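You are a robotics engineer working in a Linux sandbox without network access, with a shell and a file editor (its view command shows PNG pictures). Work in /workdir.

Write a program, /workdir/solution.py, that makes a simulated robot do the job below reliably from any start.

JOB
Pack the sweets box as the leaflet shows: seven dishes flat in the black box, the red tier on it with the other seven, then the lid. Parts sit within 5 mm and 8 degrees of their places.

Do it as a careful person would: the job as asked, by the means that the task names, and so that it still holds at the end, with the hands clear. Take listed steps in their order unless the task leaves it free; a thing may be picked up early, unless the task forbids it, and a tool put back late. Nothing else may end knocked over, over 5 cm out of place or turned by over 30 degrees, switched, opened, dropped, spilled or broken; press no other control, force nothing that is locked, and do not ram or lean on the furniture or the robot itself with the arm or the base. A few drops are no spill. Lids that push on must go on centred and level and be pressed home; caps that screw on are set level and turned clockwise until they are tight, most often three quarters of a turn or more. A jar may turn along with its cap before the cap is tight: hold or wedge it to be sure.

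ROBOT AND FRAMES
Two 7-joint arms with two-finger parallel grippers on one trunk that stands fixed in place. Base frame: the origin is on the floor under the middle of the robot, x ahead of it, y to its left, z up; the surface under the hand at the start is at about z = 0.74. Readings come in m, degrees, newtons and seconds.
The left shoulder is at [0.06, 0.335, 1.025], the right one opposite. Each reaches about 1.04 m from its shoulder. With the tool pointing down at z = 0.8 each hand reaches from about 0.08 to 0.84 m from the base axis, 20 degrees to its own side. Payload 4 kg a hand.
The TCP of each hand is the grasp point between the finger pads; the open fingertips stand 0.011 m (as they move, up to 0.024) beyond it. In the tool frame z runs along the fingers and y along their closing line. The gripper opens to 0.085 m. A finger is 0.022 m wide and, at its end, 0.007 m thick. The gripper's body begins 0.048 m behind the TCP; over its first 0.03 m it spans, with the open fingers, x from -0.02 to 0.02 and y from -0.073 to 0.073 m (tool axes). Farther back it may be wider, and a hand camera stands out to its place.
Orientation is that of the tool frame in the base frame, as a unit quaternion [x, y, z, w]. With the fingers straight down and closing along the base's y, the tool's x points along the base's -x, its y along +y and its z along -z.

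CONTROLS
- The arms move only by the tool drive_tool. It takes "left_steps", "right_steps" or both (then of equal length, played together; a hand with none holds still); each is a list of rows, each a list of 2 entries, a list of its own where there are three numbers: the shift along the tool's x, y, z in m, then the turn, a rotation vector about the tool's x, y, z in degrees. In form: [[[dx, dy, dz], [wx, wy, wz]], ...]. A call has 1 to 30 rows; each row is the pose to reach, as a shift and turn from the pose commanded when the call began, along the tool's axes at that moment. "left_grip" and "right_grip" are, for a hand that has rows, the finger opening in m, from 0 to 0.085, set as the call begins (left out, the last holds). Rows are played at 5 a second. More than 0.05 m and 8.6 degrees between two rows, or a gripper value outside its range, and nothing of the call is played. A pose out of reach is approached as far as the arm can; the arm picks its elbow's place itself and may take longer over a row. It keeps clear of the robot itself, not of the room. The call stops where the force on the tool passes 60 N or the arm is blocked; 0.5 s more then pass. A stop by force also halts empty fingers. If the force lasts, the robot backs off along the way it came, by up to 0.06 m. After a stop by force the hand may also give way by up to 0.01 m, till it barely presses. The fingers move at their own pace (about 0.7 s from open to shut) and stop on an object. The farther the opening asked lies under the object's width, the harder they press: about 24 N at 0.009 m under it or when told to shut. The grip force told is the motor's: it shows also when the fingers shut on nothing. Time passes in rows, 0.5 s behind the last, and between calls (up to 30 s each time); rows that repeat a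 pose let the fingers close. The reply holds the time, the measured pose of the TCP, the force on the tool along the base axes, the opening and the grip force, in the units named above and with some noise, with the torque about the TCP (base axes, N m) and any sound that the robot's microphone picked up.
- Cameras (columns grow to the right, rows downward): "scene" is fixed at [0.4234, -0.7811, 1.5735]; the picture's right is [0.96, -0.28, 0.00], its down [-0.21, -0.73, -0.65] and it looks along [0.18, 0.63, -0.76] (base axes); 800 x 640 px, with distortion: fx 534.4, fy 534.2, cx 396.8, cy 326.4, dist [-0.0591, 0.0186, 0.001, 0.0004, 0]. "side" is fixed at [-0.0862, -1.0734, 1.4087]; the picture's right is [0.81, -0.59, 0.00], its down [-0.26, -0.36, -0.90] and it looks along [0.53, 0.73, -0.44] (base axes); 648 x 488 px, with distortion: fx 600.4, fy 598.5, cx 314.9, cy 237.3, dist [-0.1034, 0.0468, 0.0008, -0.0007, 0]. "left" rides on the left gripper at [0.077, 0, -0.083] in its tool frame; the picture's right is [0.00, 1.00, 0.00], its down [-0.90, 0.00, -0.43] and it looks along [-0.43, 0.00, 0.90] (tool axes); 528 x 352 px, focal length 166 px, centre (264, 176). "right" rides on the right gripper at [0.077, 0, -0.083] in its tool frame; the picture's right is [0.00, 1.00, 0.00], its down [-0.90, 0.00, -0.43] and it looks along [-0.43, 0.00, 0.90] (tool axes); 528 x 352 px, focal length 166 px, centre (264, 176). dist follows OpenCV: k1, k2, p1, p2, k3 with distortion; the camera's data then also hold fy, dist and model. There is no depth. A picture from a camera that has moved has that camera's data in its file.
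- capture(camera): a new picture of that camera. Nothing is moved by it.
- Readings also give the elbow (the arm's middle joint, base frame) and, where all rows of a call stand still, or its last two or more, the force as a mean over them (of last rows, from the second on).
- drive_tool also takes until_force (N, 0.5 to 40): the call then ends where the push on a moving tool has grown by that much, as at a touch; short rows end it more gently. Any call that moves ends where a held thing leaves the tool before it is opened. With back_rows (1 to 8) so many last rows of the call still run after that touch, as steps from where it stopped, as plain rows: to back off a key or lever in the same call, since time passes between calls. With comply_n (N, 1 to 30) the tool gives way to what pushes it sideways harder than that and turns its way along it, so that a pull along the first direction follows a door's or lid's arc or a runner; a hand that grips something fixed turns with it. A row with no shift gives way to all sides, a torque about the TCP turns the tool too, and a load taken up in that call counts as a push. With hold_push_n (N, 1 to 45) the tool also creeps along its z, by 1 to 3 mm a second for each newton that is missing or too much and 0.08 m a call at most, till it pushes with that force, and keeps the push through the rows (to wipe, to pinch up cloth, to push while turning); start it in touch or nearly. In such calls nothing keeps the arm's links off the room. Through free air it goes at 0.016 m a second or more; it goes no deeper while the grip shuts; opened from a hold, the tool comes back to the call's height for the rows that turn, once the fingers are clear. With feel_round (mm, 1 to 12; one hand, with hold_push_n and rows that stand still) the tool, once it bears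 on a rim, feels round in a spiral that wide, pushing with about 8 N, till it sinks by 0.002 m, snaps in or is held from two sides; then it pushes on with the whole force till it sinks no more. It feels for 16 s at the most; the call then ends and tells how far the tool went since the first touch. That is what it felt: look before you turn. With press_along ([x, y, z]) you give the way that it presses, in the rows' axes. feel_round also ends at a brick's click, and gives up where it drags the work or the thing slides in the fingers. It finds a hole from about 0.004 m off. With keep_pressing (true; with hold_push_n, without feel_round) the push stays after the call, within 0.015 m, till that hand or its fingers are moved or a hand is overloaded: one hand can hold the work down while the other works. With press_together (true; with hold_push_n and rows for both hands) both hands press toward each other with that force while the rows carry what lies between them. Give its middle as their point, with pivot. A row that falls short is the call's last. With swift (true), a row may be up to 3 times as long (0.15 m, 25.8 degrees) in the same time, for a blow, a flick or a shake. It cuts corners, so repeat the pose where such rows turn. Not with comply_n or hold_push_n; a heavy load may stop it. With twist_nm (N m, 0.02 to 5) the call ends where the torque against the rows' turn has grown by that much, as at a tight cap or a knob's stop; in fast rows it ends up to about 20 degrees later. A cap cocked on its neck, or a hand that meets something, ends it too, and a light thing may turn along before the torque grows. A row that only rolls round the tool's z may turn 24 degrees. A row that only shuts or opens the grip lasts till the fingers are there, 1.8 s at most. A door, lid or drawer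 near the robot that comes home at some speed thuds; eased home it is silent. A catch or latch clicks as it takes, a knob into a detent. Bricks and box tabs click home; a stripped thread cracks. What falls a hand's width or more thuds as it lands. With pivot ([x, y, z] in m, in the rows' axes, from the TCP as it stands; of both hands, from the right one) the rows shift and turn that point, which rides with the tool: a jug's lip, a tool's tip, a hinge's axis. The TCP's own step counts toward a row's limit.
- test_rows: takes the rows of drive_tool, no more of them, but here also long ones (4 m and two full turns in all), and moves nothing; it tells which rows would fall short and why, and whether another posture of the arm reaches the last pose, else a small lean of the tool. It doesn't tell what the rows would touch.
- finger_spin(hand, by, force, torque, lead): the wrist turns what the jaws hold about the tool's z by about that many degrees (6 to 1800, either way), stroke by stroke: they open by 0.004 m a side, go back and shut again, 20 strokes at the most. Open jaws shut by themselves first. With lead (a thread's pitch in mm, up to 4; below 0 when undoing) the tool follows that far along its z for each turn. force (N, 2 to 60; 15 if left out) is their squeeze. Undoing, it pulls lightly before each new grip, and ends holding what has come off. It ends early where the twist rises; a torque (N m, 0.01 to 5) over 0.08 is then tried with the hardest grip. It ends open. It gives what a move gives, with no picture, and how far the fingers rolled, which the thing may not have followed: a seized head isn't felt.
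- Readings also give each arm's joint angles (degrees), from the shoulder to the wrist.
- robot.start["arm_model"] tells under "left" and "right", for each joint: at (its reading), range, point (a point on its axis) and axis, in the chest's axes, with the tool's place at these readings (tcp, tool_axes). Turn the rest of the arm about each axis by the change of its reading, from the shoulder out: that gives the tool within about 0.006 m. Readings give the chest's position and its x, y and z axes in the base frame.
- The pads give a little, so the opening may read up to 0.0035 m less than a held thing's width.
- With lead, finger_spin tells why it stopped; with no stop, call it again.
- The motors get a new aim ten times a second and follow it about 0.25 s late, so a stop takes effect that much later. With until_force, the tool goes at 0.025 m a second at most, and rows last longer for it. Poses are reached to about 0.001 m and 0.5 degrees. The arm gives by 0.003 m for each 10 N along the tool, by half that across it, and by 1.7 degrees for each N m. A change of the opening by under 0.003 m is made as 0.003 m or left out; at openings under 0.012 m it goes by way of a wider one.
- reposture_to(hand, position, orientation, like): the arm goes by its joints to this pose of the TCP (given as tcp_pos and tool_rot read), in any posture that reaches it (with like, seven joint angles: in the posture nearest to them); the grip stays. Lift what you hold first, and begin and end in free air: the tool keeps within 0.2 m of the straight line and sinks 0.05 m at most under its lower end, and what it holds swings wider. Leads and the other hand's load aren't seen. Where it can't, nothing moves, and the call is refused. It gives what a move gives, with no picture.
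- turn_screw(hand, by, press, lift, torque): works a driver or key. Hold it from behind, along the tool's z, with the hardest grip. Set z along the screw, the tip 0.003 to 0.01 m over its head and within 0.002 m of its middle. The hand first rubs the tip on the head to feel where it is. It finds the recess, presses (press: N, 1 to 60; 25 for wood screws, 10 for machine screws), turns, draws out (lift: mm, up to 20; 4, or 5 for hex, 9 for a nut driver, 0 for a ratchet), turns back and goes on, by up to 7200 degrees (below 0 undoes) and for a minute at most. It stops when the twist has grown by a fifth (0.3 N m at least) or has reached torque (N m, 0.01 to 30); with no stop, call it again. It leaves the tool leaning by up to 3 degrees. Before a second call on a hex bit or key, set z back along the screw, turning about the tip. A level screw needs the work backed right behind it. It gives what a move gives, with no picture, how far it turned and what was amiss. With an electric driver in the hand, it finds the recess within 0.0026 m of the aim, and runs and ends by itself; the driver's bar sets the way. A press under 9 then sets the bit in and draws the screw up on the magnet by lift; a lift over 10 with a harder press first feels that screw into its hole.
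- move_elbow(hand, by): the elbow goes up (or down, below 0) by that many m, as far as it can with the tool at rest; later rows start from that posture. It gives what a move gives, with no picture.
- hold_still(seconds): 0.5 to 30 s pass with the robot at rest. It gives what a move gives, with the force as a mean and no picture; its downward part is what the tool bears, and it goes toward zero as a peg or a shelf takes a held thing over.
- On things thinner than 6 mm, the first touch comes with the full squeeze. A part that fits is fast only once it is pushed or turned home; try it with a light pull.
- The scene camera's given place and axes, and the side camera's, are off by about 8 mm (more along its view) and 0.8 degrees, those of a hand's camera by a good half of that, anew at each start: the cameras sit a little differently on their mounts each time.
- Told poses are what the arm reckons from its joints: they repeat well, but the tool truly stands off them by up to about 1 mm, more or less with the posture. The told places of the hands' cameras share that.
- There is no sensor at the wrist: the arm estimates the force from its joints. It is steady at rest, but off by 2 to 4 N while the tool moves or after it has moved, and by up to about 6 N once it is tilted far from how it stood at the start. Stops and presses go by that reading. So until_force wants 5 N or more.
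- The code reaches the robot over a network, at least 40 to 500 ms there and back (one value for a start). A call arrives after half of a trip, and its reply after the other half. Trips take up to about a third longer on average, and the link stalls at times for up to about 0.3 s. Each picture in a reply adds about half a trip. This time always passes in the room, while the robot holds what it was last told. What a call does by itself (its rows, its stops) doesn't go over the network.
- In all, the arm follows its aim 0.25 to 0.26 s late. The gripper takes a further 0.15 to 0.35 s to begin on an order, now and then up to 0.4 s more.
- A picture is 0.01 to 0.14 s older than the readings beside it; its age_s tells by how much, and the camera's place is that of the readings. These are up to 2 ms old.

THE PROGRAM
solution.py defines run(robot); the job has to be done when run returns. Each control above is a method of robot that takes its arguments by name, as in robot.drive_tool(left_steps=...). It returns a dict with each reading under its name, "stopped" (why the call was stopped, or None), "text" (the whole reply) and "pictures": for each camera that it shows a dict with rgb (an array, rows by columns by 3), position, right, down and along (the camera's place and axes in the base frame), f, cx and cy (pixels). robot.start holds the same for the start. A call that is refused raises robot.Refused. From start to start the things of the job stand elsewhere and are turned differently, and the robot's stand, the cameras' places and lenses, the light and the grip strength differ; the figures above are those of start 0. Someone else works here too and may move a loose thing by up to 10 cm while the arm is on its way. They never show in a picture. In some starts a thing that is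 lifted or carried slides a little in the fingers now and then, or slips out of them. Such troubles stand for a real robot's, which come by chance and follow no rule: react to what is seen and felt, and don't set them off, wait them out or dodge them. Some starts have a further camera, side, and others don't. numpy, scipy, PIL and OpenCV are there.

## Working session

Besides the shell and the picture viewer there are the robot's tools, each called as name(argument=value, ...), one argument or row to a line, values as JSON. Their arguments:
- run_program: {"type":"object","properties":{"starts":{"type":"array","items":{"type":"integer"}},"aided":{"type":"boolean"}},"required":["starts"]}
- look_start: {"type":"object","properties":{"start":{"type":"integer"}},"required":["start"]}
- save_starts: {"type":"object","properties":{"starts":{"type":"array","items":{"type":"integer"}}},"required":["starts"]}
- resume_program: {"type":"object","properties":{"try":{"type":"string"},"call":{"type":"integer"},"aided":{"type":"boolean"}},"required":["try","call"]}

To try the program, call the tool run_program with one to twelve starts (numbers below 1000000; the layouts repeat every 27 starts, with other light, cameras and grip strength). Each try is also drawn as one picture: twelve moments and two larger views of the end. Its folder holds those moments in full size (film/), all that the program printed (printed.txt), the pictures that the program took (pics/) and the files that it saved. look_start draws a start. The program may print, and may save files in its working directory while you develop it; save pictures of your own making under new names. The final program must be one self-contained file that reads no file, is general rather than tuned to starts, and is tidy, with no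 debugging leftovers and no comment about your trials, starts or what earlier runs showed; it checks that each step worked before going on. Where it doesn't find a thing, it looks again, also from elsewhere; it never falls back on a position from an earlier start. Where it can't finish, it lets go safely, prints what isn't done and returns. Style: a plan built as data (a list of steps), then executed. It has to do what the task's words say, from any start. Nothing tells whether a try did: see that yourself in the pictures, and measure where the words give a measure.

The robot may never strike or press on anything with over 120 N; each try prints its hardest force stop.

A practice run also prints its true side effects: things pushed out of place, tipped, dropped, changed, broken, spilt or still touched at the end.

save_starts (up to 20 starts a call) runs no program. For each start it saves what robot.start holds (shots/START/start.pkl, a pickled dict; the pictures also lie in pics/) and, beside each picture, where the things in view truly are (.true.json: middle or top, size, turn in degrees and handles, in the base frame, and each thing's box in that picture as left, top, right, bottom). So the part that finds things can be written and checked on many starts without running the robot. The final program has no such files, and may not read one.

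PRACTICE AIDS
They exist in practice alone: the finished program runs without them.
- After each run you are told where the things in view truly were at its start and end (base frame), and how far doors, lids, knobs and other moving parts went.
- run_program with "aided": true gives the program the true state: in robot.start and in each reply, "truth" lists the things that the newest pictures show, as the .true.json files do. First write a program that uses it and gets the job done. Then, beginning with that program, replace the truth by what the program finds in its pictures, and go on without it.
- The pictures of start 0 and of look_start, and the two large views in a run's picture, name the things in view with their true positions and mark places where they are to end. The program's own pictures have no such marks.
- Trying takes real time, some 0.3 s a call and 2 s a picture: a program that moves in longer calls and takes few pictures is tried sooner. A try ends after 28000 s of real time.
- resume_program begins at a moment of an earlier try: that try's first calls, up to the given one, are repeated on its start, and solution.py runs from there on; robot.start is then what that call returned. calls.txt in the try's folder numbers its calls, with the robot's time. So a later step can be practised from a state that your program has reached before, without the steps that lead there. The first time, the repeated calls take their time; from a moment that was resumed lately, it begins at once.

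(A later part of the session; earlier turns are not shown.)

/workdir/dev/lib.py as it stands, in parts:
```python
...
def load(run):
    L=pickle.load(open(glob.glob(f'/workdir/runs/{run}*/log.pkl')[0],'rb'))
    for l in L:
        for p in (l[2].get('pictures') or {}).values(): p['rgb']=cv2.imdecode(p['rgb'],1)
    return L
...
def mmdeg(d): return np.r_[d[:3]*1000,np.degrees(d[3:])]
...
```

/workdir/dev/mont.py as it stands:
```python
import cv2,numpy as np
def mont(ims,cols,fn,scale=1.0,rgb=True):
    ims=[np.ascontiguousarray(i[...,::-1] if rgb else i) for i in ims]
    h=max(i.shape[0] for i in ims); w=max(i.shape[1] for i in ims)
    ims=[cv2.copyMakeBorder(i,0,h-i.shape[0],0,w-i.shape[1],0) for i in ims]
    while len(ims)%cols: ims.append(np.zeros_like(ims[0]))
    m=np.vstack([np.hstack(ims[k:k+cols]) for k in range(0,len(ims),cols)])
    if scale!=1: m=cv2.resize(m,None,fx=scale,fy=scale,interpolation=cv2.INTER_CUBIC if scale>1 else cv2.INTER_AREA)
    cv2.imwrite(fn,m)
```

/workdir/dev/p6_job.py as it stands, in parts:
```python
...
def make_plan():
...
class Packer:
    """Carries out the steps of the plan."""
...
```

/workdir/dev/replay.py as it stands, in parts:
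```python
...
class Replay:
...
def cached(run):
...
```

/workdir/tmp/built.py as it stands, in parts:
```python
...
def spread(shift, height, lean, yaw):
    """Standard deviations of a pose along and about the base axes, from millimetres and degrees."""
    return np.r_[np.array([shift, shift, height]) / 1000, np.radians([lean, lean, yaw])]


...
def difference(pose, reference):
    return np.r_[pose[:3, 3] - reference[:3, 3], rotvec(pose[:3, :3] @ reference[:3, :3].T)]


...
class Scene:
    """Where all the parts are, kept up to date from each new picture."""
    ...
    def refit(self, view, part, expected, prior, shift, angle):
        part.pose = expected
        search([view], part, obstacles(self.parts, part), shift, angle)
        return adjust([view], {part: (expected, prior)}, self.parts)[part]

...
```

```bash
cd /workdir; cat dev/p5_moves.py; cat dev/p6_job.py; cat dev/debug.py
```

```text
# ---------------------------------------------------------------- choosing a grasp

TILTS = [-10, 0, 8, 15, 21, 27, 33]
FINGER_HALF, LEAST_ROOM, HEADROOM = 0.011, 0.0025, 0.012


@functools.cache
def grasps(shape):
    """Tool poses in the part's frame that hold it by its knob or by the middle of a wall, and a cost for each."""
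    poses, costs = [], []
    for tilt in TILTS:
        lean = np.radians(tilt)
        if shape.name in PLACES:
            ahead, height = 0.013 * np.tan(lean), shape.top - 0.026
            spots = [(rot_z(wall) @ [BOX_HALF - BOX_WALL / 2, 0, 0], wall + way)
                     for wall in range(0, 360, 90) for way in (90, -90)]
        else:
            ahead = 0.008 * np.sin(lean)
            height = shape.top + (0.004 if shape.name == "lid" else 0.002) + FINGER_HALF * abs(np.sin(lean))
            spots = [(np.zeros(3), yaw) for yaw in np.arange(0, 360, 7.5)]
        for spot, yaw in spots:
            tip = aimed(spot + rot_z(yaw) @ [ahead, 0, height], yaw, tilt)
            poses.append(tip @ frame([0, 0, -fingertip(shape.handle)]))
            costs.append((tilt / (20 if tilt > 0 else 9)) ** 2)
    return np.array(poses), np.array(costs)


@functools.cache
def hand_points(opening):
    solids = [*gripper_solids(opening), (np.eye(4), CAMERA_BODY), (np.eye(4), WRIST_BODY)]
    return np.vstack([apply(pose, solid.skin(0.005)) for pose, solid in solids]).astype(np.float32)


def room(tools, opening, solids):
    """For each tool pose, how much room the open hand has from the solids that reach up to it."""
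    points, least = hand_points(opening), np.full(len(tools), 0.012)
    heights = tools[:, 2, :3].astype(np.float32) @ points.T + tools[:, 2, 3:].astype(np.float32)
    solids = [(pose, solid, apply(pose, solid.corners)) for pose, solid in solids]
    solids = [(pose, solid, corners) for pose, solid, corners in solids if corners[:, 2].max() > heights.min() - 0.0005
              and np.linalg.norm(pose[:2, 3] - tools[:, :2, 3], axis=1).min() < 0.27]
    if solids:
        which, point = np.nonzero(heights < max(corners[:, 2].max() for _, _, corners in solids) + 0.01)
        low = np.einsum("nij,nj->in", tools[which, :3, :3], points[point]) + tools[which, :3, 3].T
        for pose, solid, corners in solids:
            near = np.flatnonzero(np.all((low > corners.min(0)[:, None] - 0.012) & (low < corners.max(0)[:, None] + 0.012), 0))
            np.minimum.at(least, which[near], -solid.depth(apply(inverse(pose), low[:, near].T)))
    return least


def crowding(part, pose, others):
    """For each grasp, the cost of how near the hand comes to the other parts while the part is at this pose."""
    gaps = room(pose @ grasps(part.shape)[0], part.shape.opening, obstacles(others, part))
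    return np.where(gaps > LEAST_ROOM, (np.maximum(0.009 - gaps, 0) / 0.0035) ** 2, np.inf)


def skyline(parts, but=None):
    """The height of the tallest part."""
    return max([TABLE + FOOT + BOX_HEIGHT] + [apply(pose, solid.corners)[:, 2].max() for pose, solid in obstacles(parts, but)])


def lifted(pose, z):
    return shifted(pose, UP * max(z - pose[2, 3], 0))


def effort(arm, holds, source, target, z):
    """For each grasp, the arm's strain in carrying a part from the source to the target at this height."""
    first, last = lifted(source, z) @ holds, lifted(target, z) @ holds
    (_, bearing_first, roll_first), (_, bearing_last, roll_last) = arm.wrist(first), arm.wrist(last)
    spin = np.radians(bearing_last + roll_last - bearing_first - roll_first)
    worst = np.zeros(len(holds))
    for share in (0.25, 0.5, 0.75):
        between = first + share * (last - first)
        between[:, :3, :3] = Rotation.from_rotvec(np.outer(share * spin, UP)).as_matrix() @ first[:, :3, :3]
        worst = np.maximum(worst, arm.strain(between))
    ends = [np.maximum(arm.strain(high), arm.strain(pose @ holds)) for high, pose in ((first, source), (last, target))]
    return 0.6 * ends[0] + ends[1] + 0.2 * worst + 0.15 * np.abs(spin)


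@dataclass
class Move:
    """One pick and place; a move that is not final only brings the part to a handier spot on the table."""
    cost: float
    arm: Arm
    part: Part
    grasp: np.ndarray
    target: np.ndarray
    final: bool = True


def best_move(arms, part, source, targets, costs, z):
    """The cheapest way from the source to one of the targets, given each arm's cost and each grasp's at each target."""
    holds, leaning = grasps(part.shape)
    moves = []
    for arm, fee in arms.items():
        for target, cost in zip(targets, costs):
            total = fee + leaning + cost + effort(arm, holds, source, target, z)
            moves.append(Move(total.min(), arm, part, holds[total.argmin()], target))
    return min(moves, key=lambda move: move.cost)


def free_poses(part, others, spots):
    """Poses on these spots of the table that keep the part well clear of the others."""
    rim = part.shape.points[part.shape.edges == OUTER]
    for spot in spots:
        near = [other for other in others if other is not part and other.pose is not None
                and np.linalg.norm(other.pose[:2, 3] - spot) < other.shape.radius + part.shape.radius + 0.012]
        for yaw in np.arange(0, part.shape.period - 1, 45):
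            pose = flat(*spot, TABLE, yaw_of(part.pose) + yaw)
            pairs = [(other.shape.outline, apply(inverse(other.pose) @ pose, rim)) for other in near]
            pairs += [(part.shape.outline, apply(inverse(pose) @ other.pose, other.shape.points)) for other in near]
            if all(Solid(outline, -1, 1).depth(points).max() < -0.012 for outline, points in pairs):
                yield pose


def plan_move(arms, candidates, target, parts, spots):
    """How to bring one of the candidates to the target: straight there or, if that is awkward, by way of a spot."""
    targets = candidates[0].turns(target)
    moves = []
    for part in candidates:
        z = skyline(parts, part) + HEADROOM
        at_source, at_targets = crowding(part, part.pose, parts), [crowding(part, pose, parts) for pose in targets]
        turning = [2 * (not part.shape.dish) * (abs(wrap(yaw_of(pose) - yaw_of(part.pose))) > 50) for pose in targets]
        direct = best_move(arms, part, part.pose, targets, [at_source + a + b for a, b in zip(at_targets, turning)], z)
        moves.append((direct, at_source, at_targets, z))
    best, at_source, at_targets, z = min(moves, key=lambda move: (move[0].cost, move[1].min()))
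    if best.cost < 8:
        return best
    part, relays = best.part, []
    for pose in itertools.islice(free_poses(part, parts, spots), 120):
        onward = best_move(dict.fromkeys(arms, 0), part, pose, targets, at_targets, z).cost
        if onward < np.inf:
            relays.append((onward + best_move(arms, part, part.pose, [pose], [at_source], z).cost, len(relays), pose))
    for least, _, pose in sorted(relays)[:12]:
        if least + 4 < best.cost:
            at_spot = crowding(part, pose, parts)
            move = best_move(arms, part, part.pose, [pose], [at_source + at_spot], z)
            move.final = False
            move.cost += 4 + best_move(dict.fromkeys(arms, 0), part, pose, targets, [at_spot + a for a in at_targets], z).cost
            best = min(best, move, key=lambda move: move.cost)
    if best.cost == np.inf:
        raise Trouble(f"no way to move the {part.name} part")
    return best


def table_spots(parts, centre):
    """Points of the table that lie among the parts, nearest to the centre first."""
    hull = cv2.convexHull(np.float32([part.pose[:2, 3] for part in parts if part.pose is not None]))
    grid = centre + 0.035 * np.array(list(itertools.product(range(-12, 13), repeat=2)))
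    inside = [spot for spot in grid if cv2.pointPolygonTest(hull, tuple(spot), False) >= 0]
    return sorted(inside, key=lambda spot: np.linalg.norm(spot - centre))


# ---------------------------------------------------------------- the job

SURVEY = [(0.55, 0.36, 0.95, -90, 0), (0.50, 0.05, 0.95, -45, 0), (0.68, 0.02, 0.95, 20, 25), (0.70, 0.38, 0.95, 0, 20),
          (0.50, 0.30, 0.90, 15, 10), (0.58, 0.47, 0.95, 80, 0), (0.55, 0.10, 0.88, 120, 0)]
LOOKOUTS = [(0.40, 0.58, 0.98, 45, 5), (0.60, 0.60, 0.98, 30, 15), (0.76, 0.40, 0.98, 0, 28), (0.72, 0.08, 0.98, 25, 28),
            (0.56, 0.32, 0.98, 0, 10), (0.56, 0.02, 0.98, 30, 10), (0.42, 0.34, 0.98, -60, 0), (0.42, 0.05, 0.98, -40, 0)]
LEAFLET_YAW = -90
ATTEMPTS = 8


@dataclass(eq=False)
class Step:
    """One step of the plan: the action and, for a part to be put in, its kind, its tray and its place there."""
    action: str
    kind: str = None
    tray: str = None
    place: np.ndarray = None
    part: Part = None

    def __str__(self):
        if self.action == "put":
            return f"put the {self.kind} dish into the {self.tray}" if SHAPES[self.kind].dish else f"put on the {self.kind}"
        return f"{self.action} the {self.tray or 'table'}"


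def make_plan():
    def fill(tray):
        return [*(Step("put", kind, tray, place) for kind, place in PLACES[tray]), Step("inspect", tray=tray)]

    def close(tray, cover):
        return Step("put", cover, tray, flat(0, 0, SHAPES[tray].top - FOOT, 0))

    return [Step("survey"), *fill("box"), close("box", "tier"), *fill("tier"), close("tier", "lid")]


class Packer:
    """Carries out the steps of the plan."""

    def __init__(self, robot, plan):
        self.plan, self.scene = plan, Scene()
        self.arms = [Arm(robot, name) for name in ("right", "left")]
        self.arm, self.spots = None, []

    # ---- getting about

    def use(self, arm):
        """Make this arm the working one; the other waits aside."""
        if self.arm is not None and self.arm is not arm:
            self.arm.park()
        self.arm = arm

    def above(self, tool):
        """The tool pose raised till the empty hand passes over all parts."""
        return lifted(tool, skyline(self.scene.parts) + 0.045)

    def visit(self, arm, tool, opening=None):
        """Take the empty hand to a pose above the parts and look."""
        self.use(arm)
        arm.rise(self.above(arm.aim)[2, 3])
        arm.go(self.above(tool), opening=opening)
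        return arm.look()

    # ---- finding

    def survey(self, _):
        scene, seen = self.scene, []
        for arm in self.arms[::-1]:
            arm.park()
        for arm in self.arms:
            seen += calibrate(arm.mount, [self.visit(arm, arm.station(*station), 0.02) for station in SURVEY])
        choose(seen, scene.parts, [])
        for part in scene.parts:
            self.find(part)
        scene.box.pose = nearest(scene.box.turns(scene.box.pose), flat(0, 0, 0, LEAFLET_YAW))
        self.spots = table_spots(scene.parts, scene.box.pose[:2, 3])

    def find(self, part):
        """Look from one place after another until the part's pose is known."""
        scene = self.scene
        for arm in sorted(self.arms, key=lambda arm: arm is not self.arm):
            for station in LOOKOUTS:
                if part.pose is None:
                    view = self.visit(arm, arm.station(*station), 0.02)
                    scene.observe(view)
                    lost = [other for other in scene.parts if other.pose is None]
                    seen = sightings(view, {other.shape for other in lost}, TABLE, view.middle, 0.24, scene.known())
                    choose([one for one in seen if one.merit > 12], lost, scene.known())
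        if part.pose is None:
            raise Trouble(f"the {part.name} part is nowhere to be seen")

    # ---- picking and placing

    def pick(self, move):
        """Grip the part and lift it."""
        arm, part, scene = move.arm, move.part, self.scene
        planned = part.pose
        if part not in scene.observe(self.visit(arm, part.pose @ move.grasp, part.shape.opening)):
            part.pose = None
            raise Trouble(f"the {part.name} part is no longer where it was")
        tool = part.pose @ move.grasp
        print('   pick off', np.round(difference(part.pose, planned)*[1e3,1e3,1e3,57.3,57.3,57.3],1))
        if (np.linalg.norm((part.pose - planned)[:3, 3]) > 0.012 or abs(wrap(yaw_of(part.pose) - yaw_of(planned))) > 6
                or room(tool[None], part.shape.opening, obstacles(scene.parts, part))[0] < 0.0015):
            raise Trouble(f"the {part.name} part has been moved")
        arm.go(self.above(tool))
        if arm.creep(tool, 7) and arm.pose[2, 3] > tool[2, 3] + 0.002:
            raise Trouble(f"the fingers met something above the {part.name} part")
        arm.grip(0)
        self.check_grip(arm, part)
        scene.held, part.tray = part, None
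        self.carry(move, lifted(part.pose, skyline(scene.parts, part) + HEADROOM), 0.015)

    def check_grip(self, arm, part):
        if abs(arm.width - part.shape.handle) > 0.004:
            raise Trouble(f"the fingers do not hold the {part.name} part")

    def carry(self, move, pose, pace=0.028):
        move.arm.go(pose @ move.grasp, move.grasp, pace)
        self.check_grip(move.arm, move.part)
        move.part.pose = move.arm.pose @ inverse(move.grasp)

    def vantage(self, move, hover, tray):
        """Where to hold the part so that the camera sees past it to walls of the tray that run both ways."""
        rim = np.flatnonzero(tray.shape.edges != BOTTOM)
        points = apply(tray.pose, tray.shape.points[rim] + 0.002 * UP)
        crosswise = np.abs(tray.shape.tangents[rim, 0]) < 0.5
        best = (-np.inf, hover)
        for offset in [np.zeros(3)] + [rot_z(way)[0] * far for far in (0.035, 0.06, 0.085) for way in range(0, 360, 30)]:
            pose = shifted(hover, offset)
            if move.arm.strain(pose @ move.grasp) < np.inf:
                shown = move.arm.view.moved(pose @ move.grasp).shows(points, Part(move.part.shape, pose).solids())
                score = min(shown[crosswise].sum(), shown[~crosswise].sum(), 30) - 120 * np.linalg.norm(offset)
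                best = max(best, (score, pose), key=lambda trial: trial[0])
        return best[1]

    def line_up(self, move, step):
        """Bring the held part over its target and correct both its grasp and the target from a picture."""
        arm, part, scene = move.arm, move.part, self.scene
        tray = getattr(scene, step.tray) if move.final else None
        for _ in range(3):
            hover = lifted(move.target, skyline(scene.parts, part) + HEADROOM)
            self.carry(move, self.vantage(move, hover, tray) if tray else hover)
            view, before = arm.look(), move.target @ move.grasp
            held = scene.gauge(view, part, part.pose)
            fits = scene.observe(view)
            print('   held',round(held.share,2),held.count,np.round(difference(inverse(part.pose) @ arm.pose,move.grasp)*[1e3,1e3,1e3,57.3,57.3,57.3],1),'tray',tray in fits and '%.2f %d %s'%(fits[tray].share,fits[tray].count,np.round(fits[tray].sigmas[[0,1,5]]*[1e3,1e3,57.3],2)))
            if held.share < 0.4 or (tray and tray not in fits):
                raise Trouble(f"the {part.name} part and its place cannot both be seen")
            move.grasp = inverse(part.pose) @ arm.pose
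            if tray:
                move.target = nearest(part.turns(scene.rest(tray) @ step.place), move.target)
            tool = move.target @ move.grasp
            print('   target off',np.round(difference(tool,before)*[1e3,1e3,1e3,57.3,57.3,57.3],1))
            if arm.strain(tool) == np.inf and np.linalg.norm((tool - before)[:3, 3]) > 0.01:
                raise Trouble(f"the place of the {part.name} part is now out of reach")
            if np.linalg.norm((tool - before)[:3, 3]) < 0.006 and np.linalg.norm(difference(tool, before)[3:]) < 0.05:
                break
        if room(tool[None], part.shape.opening, obstacles(scene.parts, part))[0] < 0.001:
            raise Trouble(f"the hand has no room at the place of the {part.name} part")
        self.carry(move, lifted(move.target, hover[2, 3]))

    def set_down(self, move, step):
        """Lower the held part onto its target, let go and look at it."""
        arm, part, scene = move.arm, move.part, self.scene
        for _ in range(3):
            self.line_up(move, step)
            touched = arm.creep(shifted(move.target, -0.001 * UP) @ move.grasp, 7)
            part.pose = arm.pose @ inverse(move.grasp)
            print('   down',touched,np.round(difference(part.pose,move.target)*[1e3,1e3,1e3,57.3,57.3,57.3],1))
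            self.check_grip(arm, part)
            if part.pose[2, 3] < move.target[2, 3] + 0.002:
                break
            self.carry(move, lifted(part.pose, skyline(scene.parts, part) + HEADROOM), 0.015)
        else:
            raise Trouble(f"the {part.name} part does not go down into its place")
        arm.grip(part.shape.opening - 0.004)
        scene.held = None
        arm.rise(self.above(arm.aim)[2, 3], 0.02)
        view = arm.look()
        fit = scene.gauge(view, part, move.target)
        print('   after',round(fit.share,2),fit.count,np.round(difference(part.pose,move.target)*[1e3,1e3,1e3,57.3,57.3,57.3],1))
        if fit.share < 0.4:
            part.pose = None
            raise Trouble(f"the {part.name} part cannot be seen where it was set down")
        if move.final:
            tray = getattr(scene, step.tray)
            part.pose = nearest(part.turns(part.pose), tray.pose @ step.place)
            if part.shape.dish or self.seated(step):
                part.tray = tray
        scene.observe(view)

    def seated(self, step):
        """Whether the step's part lies flat at its place."""
        part, tray = step.part, getattr(self.scene, step.tray)
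        if part is None or part.pose is None or tray.pose is None:
            return False
        place = nearest(part.turns(tray.pose @ step.place), part.pose)
        return (self.scene.resting(part) and np.linalg.norm((part.pose - place)[:3, 3]) < 0.0035
                and abs(wrap(yaw_of(part.pose) - yaw_of(place))) < 5)

    def put(self, step):
        scene = self.scene
        for _ in range(ATTEMPTS):
            if self.seated(step):
                return
            tray = getattr(scene, step.tray)
            taken = [other.part for other in self.plan]
            candidates = [step.part] if step.part else [part for part in scene.parts
                                                        if part.name == step.kind and part not in taken]
            for part in (tray, *candidates):
                self.find(part)
            move = plan_move({arm: 0.7 * (arm is not self.arm) for arm in self.arms}, candidates,
                             scene.rest(tray) @ step.place, scene.parts, self.spots)
            print(step,move.arm.name,move.final,round(move.cost,1),'tilt',round(np.degrees(np.arcsin(move.grasp[2,0]))))
            try:
                self.pick(move)
                step.part = move.part
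                self.set_down(move, step)
            except Trouble as trouble:
                print(f"{step}: {trouble}")
                if scene.held: raise
                self.arm.grip(move.part.shape.opening)
        if not self.seated(step):
            raise Trouble("all attempts failed")

    def inspect(self, step):
        pass


def run(robot):
    plan = make_plan()
    packer = Packer(robot, plan)
    for step in plan:
        getattr(packer, step.action)(step)
    packer.arm.park()

# ---- development only: record every call
import pickle, time, traceback
class Recorder:
    def __init__(s, robot):
        s._r=robot; s.start=robot.start; s.Refused=robot.Refused; s.log=[('start',{},s._pack(robot.start))]
    def _pack(s, r):
        r=dict(r); r['pictures']={k:{**v,'rgb':cv2.imencode('.png',v['rgb'])[1]} for k,v in (r.get('pictures') or {}).items() if k in('left','right')}
        return r
    def __getattr__(s, name):
        def call(**kw):
            try: r=getattr(s._r,name)(**kw)
            except s.Refused as e:
                s.log.append((name,kw,{'refused':str(e)})); raise
            s.log.append((name,kw,s._pack(r))); return r
        return call
_run=run
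def run(robot):
    rec=Recorder(robot); t=time.process_time()
    try: _run(rec)
    except Exception: print(traceback.format_exc())
    finally:
        print('cpu',round(time.process_time()-t),'calls',len(rec.log),'pictures',sum(l[0]=='capture' for l in rec.log))
        pickle.dump(rec.log,open('log.pkl','wb'))
```

```bash
cd /workdir; ls runs; cat runs/012_start2/printed.txt; cat dev/replay.py; cat dev/lib.py; cat dev/truth.py; ls runs/012_start2; ls dev tmp
```

```text
003_start2
004_start0
005_start0
006_start2
007_start2
008_start2
009_start10
009_start13
009_start3
010_start3
011_start2
012_start2
put the red dish into the box left True 0.6 tilt 0
   pick off [-0.  -2.5 -0.2  0.1 -0.1  0. ]
   held 0.84 248 [-0.1  0.4 -0.7  0.4  0.2  0. ] tray 0.67 182 [0.23 0.19 0.1 ]
   target off [ 0.7  0.3 -0.7  0.1 -0.4 -0.1]
   down False [-0.1  0.5  0.5  0.1 -0.  -0.2]
   after 0.89 129 [-0.   0.  -0.2 -0.2 -0.1 -0. ]
put the red dish into the box left True 0.9 tilt 0
   pick off [ 1.8  2.5  0.1 -0.  -0.   0.1]
   held 0.92 216 [-0.3  0.9 -1.5 -0.1  0.4 -0.2] tray 0.89 196 [0.08 0.11 0.07]
   target off [-1.1 -0.2 -1.5 -0.   0.4 -0.1]
   down False [ 1.  -0.2  0.4 -0.4 -0.2  0.2]
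   after 0.9 258 [ 0.9 -0.1 -0.4  0.1  0.2  0.1]
put the green dish into the box left True 3.6 tilt 0
   pick off [-0.5 -0.7  0.2 -0.   0.   0.4]
   held 0.8 128 [-0.3  0.1 -0.2 -0.6 -0.7 -4.2] tray 0.64 255 [0.21 0.16 0.08]
   target off [ 1.1  1.  -0.2 -0.5  0.8 -4.2]
   held 0.8 129 [-0.  -0.2  0.2 -0.1 -0.2 -0. ] tray 0.64 248 [0.22 0.16 0.08]
   target off [-0.1  0.2  0.2 -0.1  0.2 -0. ]
   down True [ 0.1  0.2  1.6  0.1  0.2 -0.1]
   after 0.6 151 [-0.5 -0.8  0.6 -0.1  0.2  0.8]
put the blue dish into the box left True 0.3 tilt 0
   pick off [-0.8  1.  -0.   0.1  0.   0.1]
   held 0.8 166 [ 0.2  0.2 -0.7 -0.2 -0.   0.6] tray 0.78 262 [0.08 0.08 0.06]
   target off [ 0.2  0.5 -0.7 -0.  -0.2  0.5]
   down False [-0.1  0.3  0.5 -0.  -0.1 -0.1]
   after 0.9 190 [-0.2  0.1  0.  -0.   0.3 -0.1]
put the yellow dish into the box left True 2.1 tilt 0
   pick off [-0.6 -1.7  0.2  0.1 -0.   0.3]
   held 0.82 82 [-1.7 -0.1 -1.7 -0.  -1.6 -0.1] tray 0.82 180 [0.2  0.24 0.13]
   target off [-0.7  1.1 -1.7 -1.5  0.5 -0.1]
put the yellow dish into the box: the hand has no room at the place of the yellow part
Traceback (most recent call last):
  File "solution.py", line 1385, in run
    try: _run(rec)
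         ~~~~^^^^^
  File "solution.py", line 1364, in run
    getattr(packer, step.action)(step)
    ~~~~~~~~~~~~~~~~~~~~~~~~~~~~^^^^^^
  File "solution.py", line 1348, in put
    self.set_down(move, step)
    ~~~~~~~~~~~~~^^^^^^^^^^^^
  File "solution.py", line 1296, in set_down
    self.line_up(move, step)
    ~~~~~~~~~~~~^^^^^^^^^^^^
  File "solution.py", line 1289, in line_up
    raise Trouble(f"the hand has no room at the place of the {part.name} part")
<run_path>.Trouble: the hand has no room at the place of the yellow part

cpu 84 calls 96 pictures 29
# replay.py RUN [stop_at]: run the current code on the recorded replies
import sys; sys.path.insert(0,'/workdir/dev')
from truth import *
class End(BaseException): pass
class Replay:
    class Refused(Exception): pass
    def __init__(s,L): s.L=L; s.k=0; s.start=L[0][2]
    def __getattr__(s,name):
        def call(**kw):
            if s.k+1>=len(s.L): raise End('log over')
            n,k,r=s.L[s.k+1]
            if n!=name or set(k)!=set(kw): raise End(f'diverged at {s.k+1}: {name} {set(kw)} vs {n} {set(k)}')
            s.k+=1
            if 'refused' in r: raise s.Refused(r['refused'])
            return r
        return call
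def cached(run):
    cal=built.calibrate; n=[0]
    def c(mount,views):
        n[0]+=1; fn=f'/workdir/tmp/calib_{run}_{n[0]}.pkl'
        if not os.path.exists(fn):
            W=cal(mount,views); pickle.dump((mount.pose,[(w.part.name,w.part.pose,w.fit) for w in W]),open(fn,'wb'))
        mount.pose,W=pickle.load(open(fn,'rb')); mount.known=True
        return [Sighting(Part(SHAPES[a],b),f,None) for a,b,f in W]
    built.calibrate=c
if __name__=='__main__':
    cached(sys.argv[1]); R=Replay(load(sys.argv[1]))
    try: built.run(R)
    except End as e: print(e)
import sys,pickle,json,time,os,glob
sys.path.insert(0,'/workdir/dev')
src=''.join(open(f).read() for f in sorted(glob.glob('/workdir/dev/p[0-9]_*.py')))
open('/workdir/tmp/built.py','w').write(src); sys.path.insert(0,'/workdir/tmp')
from built import *
import built
from mont import mont
np.set_printoptions(precision=3,suppress=True,linewidth=170)
def draw(view,rgb,parts,scale=3,others=True,grip=False):
    im=cv2.resize(rgb,None,fx=scale,fy=scale,interpolation=cv2.INTER_CUBIC)
    for p in parts:
        if p.pose is None: continue
        oth=[s for q in parts if q is not p and q.pose is not None for s in q.solids()]
        e=Evidence(view,p,oth,3)
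        if not len(e.index): continue
        m,w=e.match(1.0)
        for u,ww in zip(e.pixels,w):
            cv2.circle(im,(int((u[0]+.5)*scale*16-8),int((u[1]+.5)*scale*16-8)),14,(0,255,255) if ww>0.3 else (255,0,255),-1,cv2.LINE_AA,4)
    if grip:
        for pose,s in [(view.tool@a,b) for a,b in view.fingers]:
            uv,d=view.project(apply(pose,s.corners)); 
            hull=cv2.convexHull(np.int32(np.clip((uv+.5)*scale,-5000,5000))); cv2.polylines(im,[hull],True,(255,255,0),1)
    return im
def load(run):
    L=pickle.load(open(glob.glob(f'/workdir/runs/{run}*/log.pkl')[0],'rb'))
    for l in L:
        for p in (l[2].get('pictures') or {}).values(): p['rgb']=cv2.imdecode(p['rgb'],1)
    return L
def told(r,h): return frame(r[h+'_tcp_pos'],Rotation.from_quat(r[h+'_tool_rot']).as_matrix())
def mmdeg(d): return np.r_[d[:3]*1000,np.degrees(d[3:])]
def views_of(L):
    M={h:Mount() for h in('left','right')}; out=[]; last=L[0][2]
    for n,kw,r in L:
        if n!='capture' and 'clock' in r: last=r
        for h,p in (r.get('pictures') or {}).items():
            v=View(p,M[h],told(last,h),last[h+'_width']); v.rgb=p['rgb']; v.hand=h; v.truth=r.get('truth'); out.append(v)
    return out,M
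from lib import *
def truth_parts(T):
    out=[]
    for t in T:
        n={'sweets box':'box','upper tier':'tier','sweets box lid':'lid'}.get(t['name'],t['name'].split()[0])
        s=SHAPES[n]; off=-90 if n=='yellow' else 0
        o=s.outline@rot_z(off)[:2,:2].T; c=(o.max(0)+o.min(0))/2
        p=np.array(t['centre'][:2])-rot_z(t['yaw'])[:2,:2]@c
        out.append(Part(s,flat(*p,t['foot_top_z'][0] if 'foot_top_z' in t else TABLE,t['yaw']+off)))
    return out
def start_truth(i):
    th={}
    for c in ['scene','side','left','right']:
        for x in json.load(open(f'/workdir/shots/{i%27}/pics/000_{c}.true.json'))['things']: th[(x['name'],tuple(x['centre']))]=x
    return truth_parts(th.values())
calls.txt
film
film.png
log.pkl
pics
printed.txt
solution.py
dev:
calls.py
debug.py
e1.py
exp_common.py
geo.py
geo2.py
lib.py
mk.sh
mont.py
p1_model.py
p2_vision.py
p3_arm.py
p4_scene.py
p5_moves.py
p6_job.py
replay.py
sift_ba.py
truth.py
x_survey.py

tmp:
built.py
cal_009_start13_left.pkl
cal_009_start13_right.pkl
cal_010_start3_left.pkl
cal_010_start3_right.pkl
cams.py
det.py
det0.pkl
det1.pkl
det_s.py
fit2.pkl
g.py
lay.png
layouts.py
leaf.png
leaf.py
m1.png
m2.png
o2
pl.py
q.py
r.py
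sv.py
sv2.py
things2.pkl
```

View /workdir/start0/pics/000_scene.png

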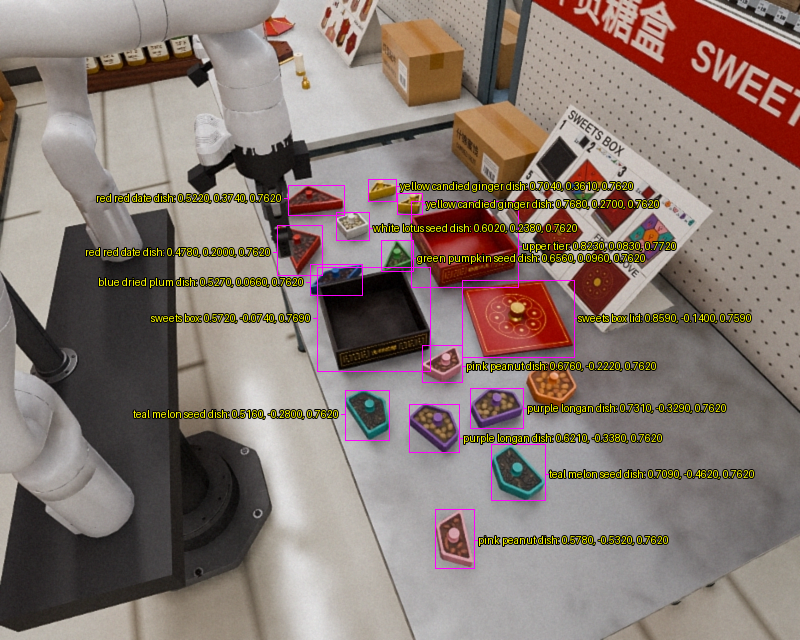

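```bash
cd /workdir; cat dev/mont.py; ls runs/012_start2/pics | head -40; tail -45 runs/012_start2/calls.txt | cut -c1-200
```

```text
import cv2,numpy as np
def mont(ims,cols,fn,scale=1.0,rgb=True):
    ims=[np.ascontiguousarray(i[...,::-1] if rgb else i) for i in ims]
    h=max(i.shape[0] for i in ims); w=max(i.shape[1] for i in ims)
    ims=[cv2.copyMakeBorder(i,0,h-i.shape[0],0,w-i.shape[1],0) for i in ims]
    while len(ims)%cols: ims.append(np.zeros_like(ims[0]))
    m=np.vstack([np.hstack(ims[k:k+cols]) for k in range(0,len(ims),cols)])
    if scale!=1: m=cv2.resize(m,None,fx=scale,fy=scale,interpolation=cv2.INTER_CUBIC if scale>1 else cv2.INTER_AREA)
    cv2.imwrite(fn,m)
000_left.json
000_left.png
000_right.json
000_right.png
000_scene.json
000_scene.png
000_side.json
000_side.png
007_right.json
007_right.png
009_right.json
009_right.png
012_right.json
012_right.png
014_right.json
014_right.png
017_right.json
017_right.png
019_right.json
019_right.png
022_right.json
022_right.png
029_left.json
029_left.png
031_left.json
031_left.png
034_left.json
034_left.png
036_left.json
036_left.png
039_left.json
039_left.png
041_left.json
041_left.png
044_left.json
044_left.png
048_left.json
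048_left.png
055_left.json
055_left.png
51 182.8 s drive_tool
52 185.3 s drive_tool
53 190.3 s drive_tool
54 190.4 s capture
55 192.2 s drive_tool
56 196.5 s drive_tool
57 197.8 s drive_tool
58 199.6 s drive_tool
59 199.8 s capture
60 206.2 s drive_tool
61 206.4 s capture
62 208.1 s drive_tool
63 211.8 s drive_tool
64 213.2 s drive_tool
65 215.7 s drive_tool
66 220.7 s drive_tool
67 220.8 s capture
68 222.6 s drive_tool
69 222.8 s capture
70 224.5 s drive_tool
71 229.3 s drive_tool
72 230.6 s drive_tool
73 232.5 s drive_tool
74 232.6 s capture
75 237.7 s drive_tool
76 237.9 s capture
77 239.6 s drive_tool
78 243.3 s drive_tool
79 244.6 s drive_tool
80 247.0 s drive_tool
81 250.8 s drive_tool
82 250.9 s capture
83 253.1 s drive_tool
84 257.6 s drive_tool
85 258.8 s drive_tool
86 260.7 s drive_tool
87 260.8 s capture
88 265.6 s drive_tool
89 265.8 s capture
90 267.4 s drive_tool
91 271.2 s drive_tool
92 272.7 s drive_tool
93 275.2 s drive_tool
94 279.4 s drive_tool
95 279.5 s capture
```

```bash
cd /workdir; cat > tmp/show.py <<'E'
import sys; sys.path.insert(0,'/workdir/dev')
from mont import mont; import cv2,glob
run=sys.argv[1]; ks=[int(k) for k in sys.argv[2].split(',')]; sc=float(sys.argv[3]) if len(sys.argv)>3 else 1.5; cols=int(sys.argv[4]) if len(sys.argv)>4 else 2
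ims=[]
for k in ks:
    f=glob.glob(f'/workdir/runs/{run}/pics/{k:03d}_*.png')[0]; im=cv2.imread(f); cv2.putText(im,str(k),(4,16),0,0.6,(0,255,0),2); ims.append(im)
mont(ims,cols,'/workdir/tmp/m1.png',sc,rgb=False); print('ok')
E
ls runs/012_start2/pics | grep png | tail -16; python3 tmp/show.py 012_start2 69,74,76,82,89,95 1.7
```

```text
044_left.png
048_left.png
055_left.png
062_left.png
064_left.png
071_left.png
077_left.png
080_left.png
087_left.png
089_left.png
095_left.png
097_left.png
104_left.png
110_left.png
112_left.png
119_left.pngTraceback (most recent call last):
  File "/workdir/tmp/show.py", line 6, in <module>
    f=glob.glob(f'/workdir/runs/{run}/pics/{k:03d}_*.png')[0]; im=cv2.imread(f); cv2.putText(im,str(k),(4,16),0,0.6,(0,255,0),2); ims.append(im)
      ~~~~~~~~~~~~~~~~~~~~~~~~~~~~~~~~~~~~~~~~~~~~~~~~~~~~^^^
IndexError: list index out of range
```

```bash
cd /workdir; python3 tmp/show.py 012_start2 80,87,89,95,110,119 1.7
```

```text
ok
```

View /workdir/tmp/m1.png

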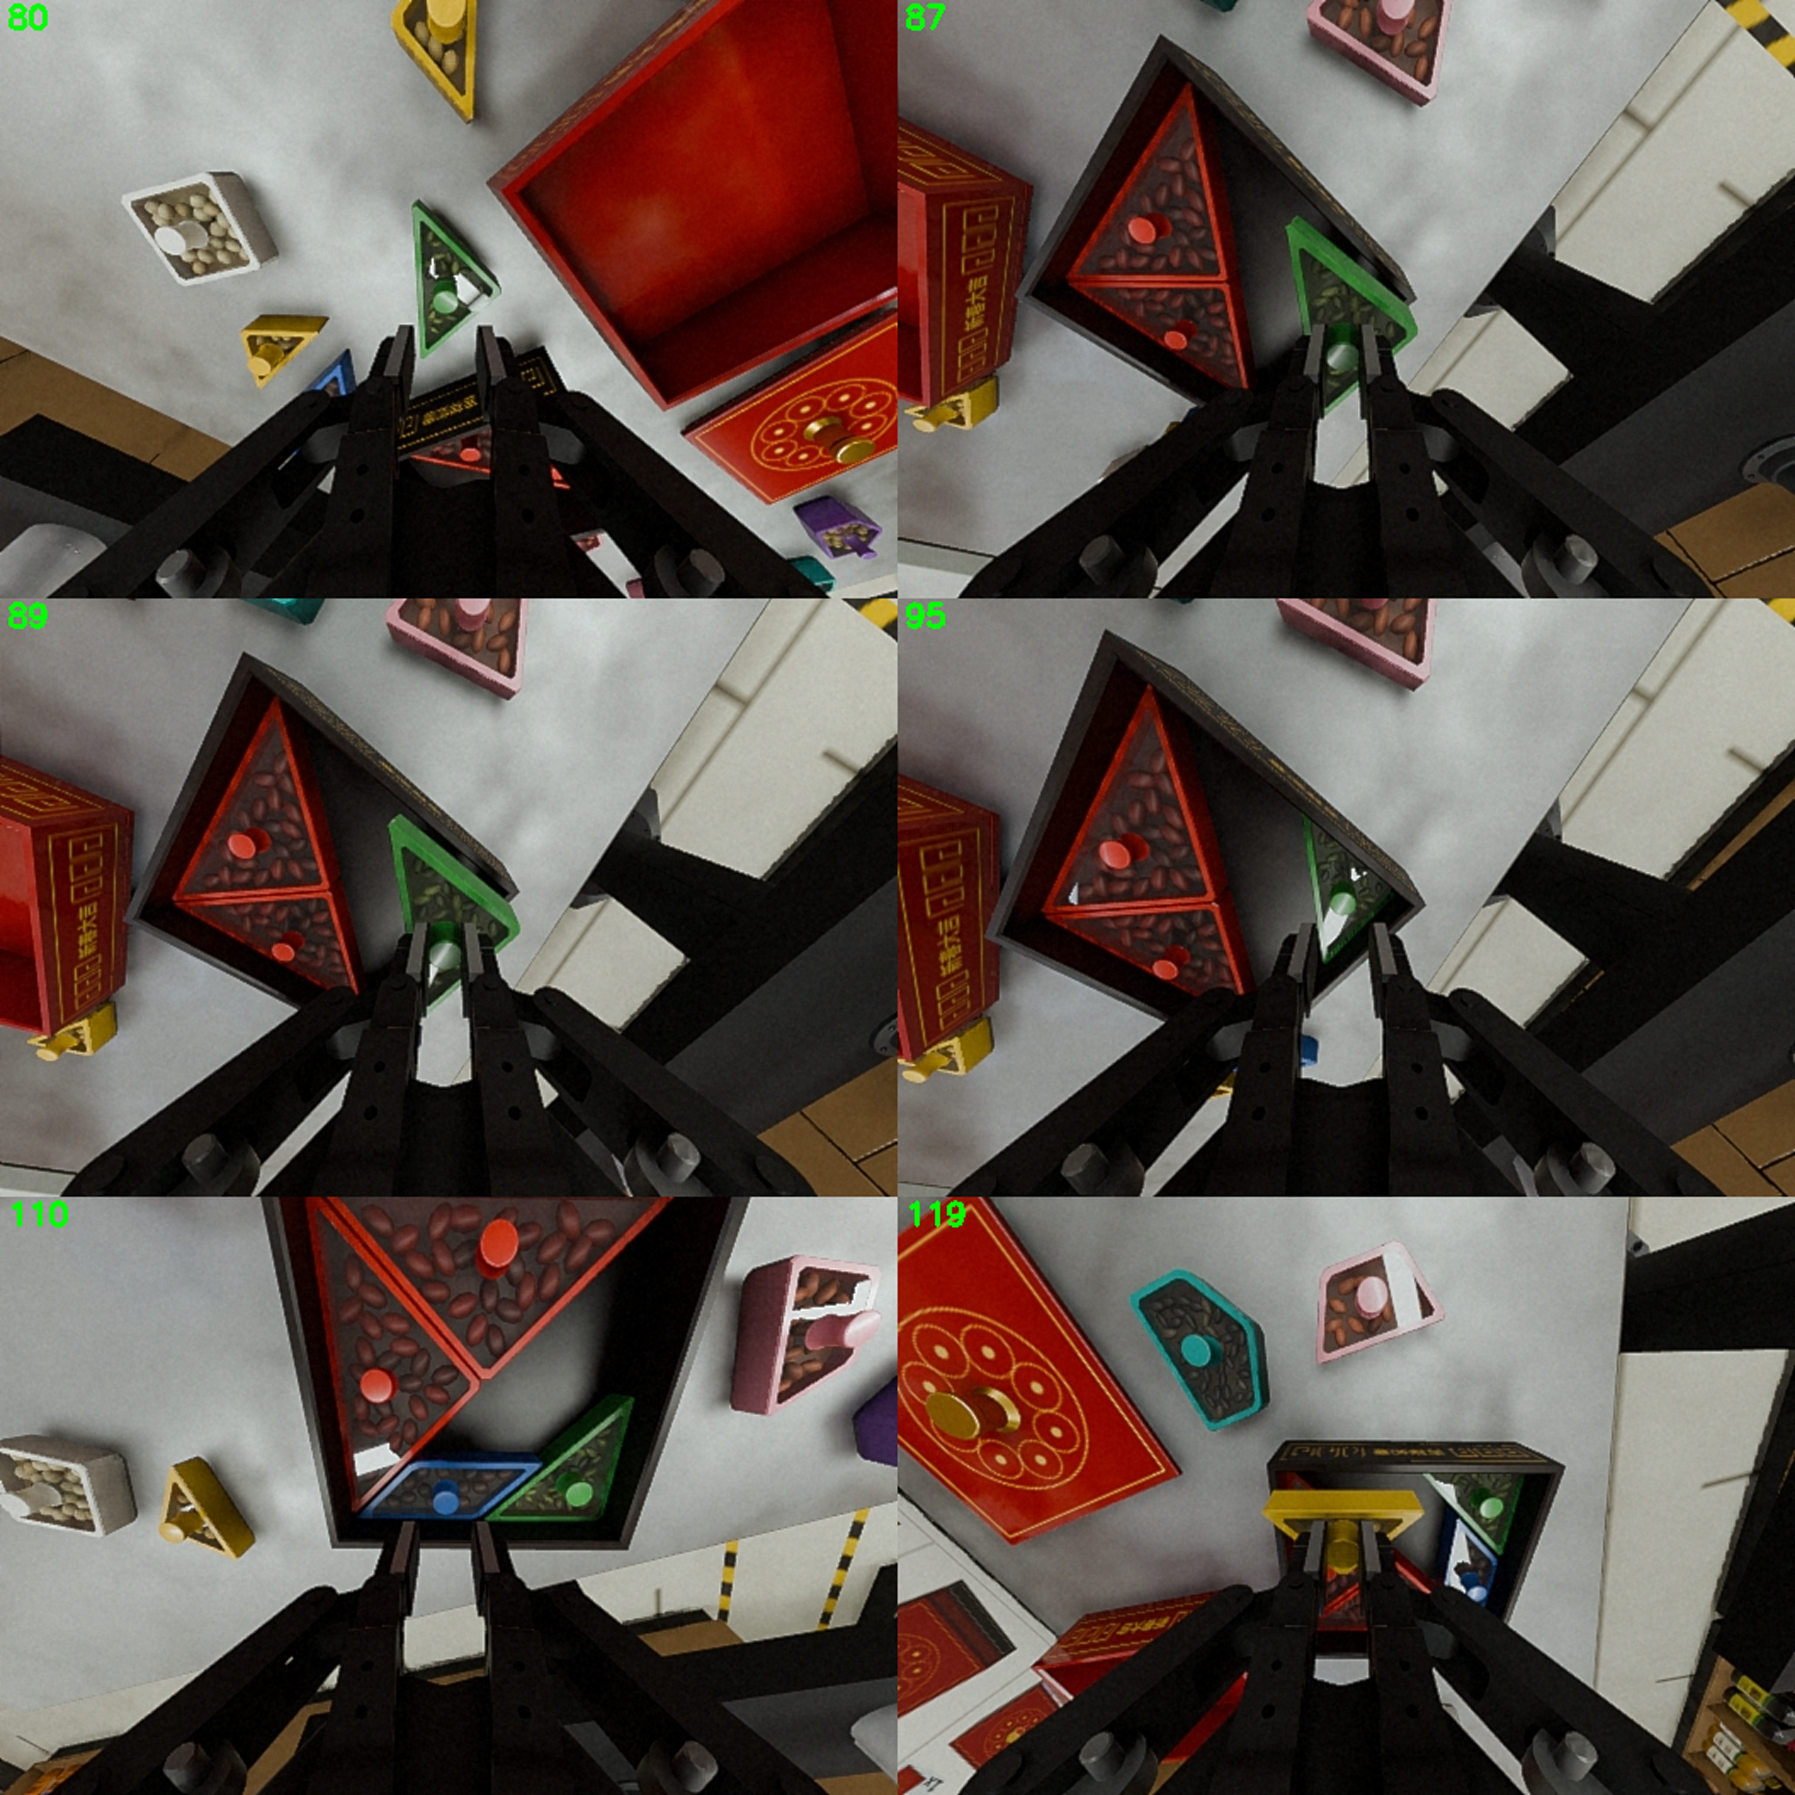

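```bash
cd /workdir; cat > tmp/r2.py <<'E'
import sys; sys.path.insert(0,'/workdir/dev')
from replay import *
cached('012_start2'); R=Replay(load('012_start2'))
plan=make_plan(); P=Packer(R,plan)
import builtins
orig=built.Scene.gauge
def g(self,view,part,expected):
    for name,pr in (('tight',spread(1.2,0.3,0.25,2)),('mid',spread(1.5,1.0,1.0,1.5)),('loose',spread(5,5,5,5))):
        fit=self.refit(view,part,expected,pr,0.002,2)
        print('      ',name,part.name,round(fit.weight,1),fit.count,np.round(mmdeg(difference(part.pose,expected)),1),np.round(mmdeg(fit.sigmas),2))
    return orig(self,view,part,expected)
built.Scene.gauge=g
try:
    for s in plan: getattr(P,s.action)(s)
except (End,Trouble) as e: print(e)
for a in P.arms: print(mmdeg(difference(a.mount.pose,np.eye(4))))
E
OMP_NUM_THREADS=1 python3 tmp/r2.py
```

```text
put the red dish into the box left True 0.6 tilt 0
   pick off [-0.  -2.5 -0.2  0.1 -0.1  0. ]
       tight red 207.2 248 [-0.8 -0.1  0.6 -0.   0.3 -0.1] [0.17 0.12 0.17 0.23 0.19 0.12]
       mid red 207.9 248 [-0.8 -0.1  0.8 -0.1  0.4 -0. ] [0.26 0.14 0.29 0.56 0.37 0.27]
       loose red 208.1 248 [-0.7 -0.1  1.   0.4  0.2 -0.2] [0.32 0.15 0.38 0.76 0.48 0.36]
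   held 0.84 248 [-0.1  0.4 -0.7  0.4  0.2  0. ] tray 0.67 182 [0.23 0.19 0.1 ]
   target off [ 0.7  0.3 -0.7  0.1 -0.4 -0.1]
   down False [-0.1  0.5  0.5  0.1 -0.  -0.2]
       tight red 113.6 128 [ 0.   0.1 -0.  -0.  -0.  -0.1] [0.26 0.18 0.29 0.23 0.22 0.22]
       mid red 114.7 129 [-0.   0.  -0.2 -0.2 -0.1 -0. ] [0.61 0.26 0.75 0.52 0.43 0.33]
       loose red 113.9 128 [-0.2  0.  -0.4 -0.3 -0.1  0. ] [1.11 0.31 1.37 0.63 0.52 0.4 ]
   after 0.89 129 [-0.   0.  -0.2 -0.2 -0.1 -0. ]
put the red dish into the box left True 0.9 tilt 0
   pick off [ 1.8  2.5  0.1 -0.  -0.   0.1]
       tight red 195.2 216 [ 0.4 -0.6  0.9  0.1 -0.3  0.4] [0.11 0.16 0.19 0.22 0.19 0.11]
       mid red 198.2 216 [ 0.5 -0.9  1.5  0.  -0.4  0.2] [0.14 0.29 0.3  0.43 0.32 0.15]
       loose red 199.3 216 [ 0.5 -1.1  1.7 -0.1 -0.3  0.2] [0.15 0.33 0.33 0.49 0.35 0.15]
   held 0.92 216 [-0.3  0.9 -1.5 -0.1  0.4 -0.2] tray 0.89 196 [0.08 0.11 0.07]
   target off [-1.1 -0.2 -1.5 -0.   0.4 -0.1]
   down False [ 1.  -0.2  0.4 -0.4 -0.2  0.2]
       tight red 231.4 257 [ 0.9 -0.3 -0.2 -0.   0.1  0.1] [0.13 0.16 0.22 0.22 0.21 0.11]
       mid red 232.4 258 [ 0.9 -0.1 -0.4  0.1  0.2  0.1] [0.17 0.34 0.39 0.53 0.36 0.13]
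       loose red 232.4 258 [ 0.9 -0.  -0.5  0.3  0.2  0.1] [0.18 0.43 0.47 0.68 0.4  0.13]
   after 0.9 258 [ 0.9 -0.1 -0.4  0.1  0.2  0.1]
put the green dish into the box left True 3.6 tilt 0
   pick off [-0.5 -0.7  0.2 -0.   0.   0.4]
       tight green 103.0 130 [ 0.2  0.   0.   0.1 -0.1  4.4] [0.16 0.2  0.25 0.22 0.24 0.19]
       mid green 101.9 128 [ 0.5  0.2  0.2  0.5 -0.8  4.2] [0.35 0.34 0.46 0.45 0.7  0.24]
       loose green 102.1 128 [ 1.   0.3  0.6  0.7 -1.9  4. ] [0.53 0.39 0.61 0.52 1.05 0.31]
   held 0.8 128 [-0.3  0.1 -0.2 -0.6 -0.7 -4.2] tray 0.64 255 [0.21 0.16 0.08]
   target off [ 1.1  1.  -0.2 -0.5  0.8 -4.2]
       tight green 103.8 129 [ 0.3 -0.1 -0.1  0.  -0.   0.1] [0.16 0.19 0.25 0.22 0.24 0.18]
       mid green 103.1 129 [ 0.3  0.1 -0.2  0.1 -0.2  0. ] [0.34 0.34 0.44 0.44 0.66 0.24]
       loose green 102.5 128 [ 0.4  0.1 -0.1  0.2 -0.4 -0. ] [0.57 0.39 0.63 0.51 1.16 0.31]
   held 0.8 129 [-0.  -0.2  0.2 -0.1 -0.2 -0. ] tray 0.64 248 [0.22 0.16 0.08]
   target off [-0.1  0.2  0.2 -0.1  0.2 -0. ]
   down True [ 0.1  0.2  1.6  0.1  0.2 -0.1]
       tight green 90.3 151 [-0.5 -0.3  0.1 -0.   0.   0.8] [0.16 0.31 0.29 0.24 0.24 0.25]
       mid green 90.4 151 [-0.5 -0.8  0.6 -0.1  0.2  0.8] [0.35 0.59 0.74 0.62 0.66 0.28]
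       loose green 90.3 151 [-0.2 -2.2  2.4 -1.   0.4  0.8] [0.5  0.91 1.14 0.87 0.93 0.29]
   after 0.6 151 [-0.5 -0.8  0.6 -0.1  0.2  0.8]
put the blue dish into the box left True 0.3 tilt 0
   pick off [-0.8  1.  -0.   0.1  0.   0.1]
       tight blue 131.5 166 [-0.2 -0.2  0.3  0.   0.1 -0.6] [0.19 0.18 0.24 0.24 0.23 0.19]
       mid blue 132.0 166 [-0.1 -0.2  0.7  0.   0.2 -0.6] [0.4  0.23 0.38 0.57 0.54 0.37]
       loose blue 132.1 166 [-0.1 -0.1  0.8  0.1  0.3 -0.6] [0.5  0.26 0.43 0.73 0.67 0.45]
   held 0.8 166 [ 0.2  0.2 -0.7 -0.2 -0.   0.6] tray 0.78 262 [0.08 0.08 0.06]
   target off [ 0.2  0.5 -0.7 -0.  -0.2  0.5]
   down False [-0.1  0.3  0.5 -0.  -0.1 -0.1]
       tight blue 170.1 190 [-0.1  0.1  0.  -0.   0.1 -0.1] [0.18 0.18 0.26 0.23 0.23 0.17]
       mid blue 170.3 190 [-0.2  0.1  0.  -0.   0.3 -0.1] [0.41 0.28 0.5  0.56 0.57 0.27]
       loose blue 170.2 190 [-0.3  0.1 -0.  -0.1  0.5 -0.1] [0.55 0.32 0.62 0.68 0.76 0.32]
   after 0.9 190 [-0.2  0.1  0.  -0.   0.3 -0.1]
put the yellow dish into the box left True 2.1 tilt 0
   pick off [-0.6 -1.7  0.2  0.1 -0.   0.3]
       tight yellow 61.7 82 [-0.  -0.3  0.3  0.2 -0.1  0.1] [0.29 0.24 0.28 0.24 0.25 0.32]
       mid yellow 67.3 82 [ 0.  -0.3  1.6  1.5 -0.5  0.1] [0.39 0.48 0.57 0.6  0.8  0.51]
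       loose yellow 69.4 82 [ 0.  -0.2  2.7  2.7 -0.8  0.1] [0.66 0.59 0.69 0.82 1.58 0.94]
   held 0.82 82 [-1.7 -0.1 -1.7 -0.  -1.6 -0.1] tray 0.82 180 [0.2  0.24 0.13]
   target off [-0.7  1.1 -1.7 -1.5  0.5 -0.1]
put the yellow dish into the box: the hand has no room at the place of the yellow part
the hand has no room at the place of the yellow part
[-7.123 -0.811 -0.061 -0.002  0.096  0.23 ]
[ 0.098  1.77  -9.485 -0.434  0.3   -0.249]
```

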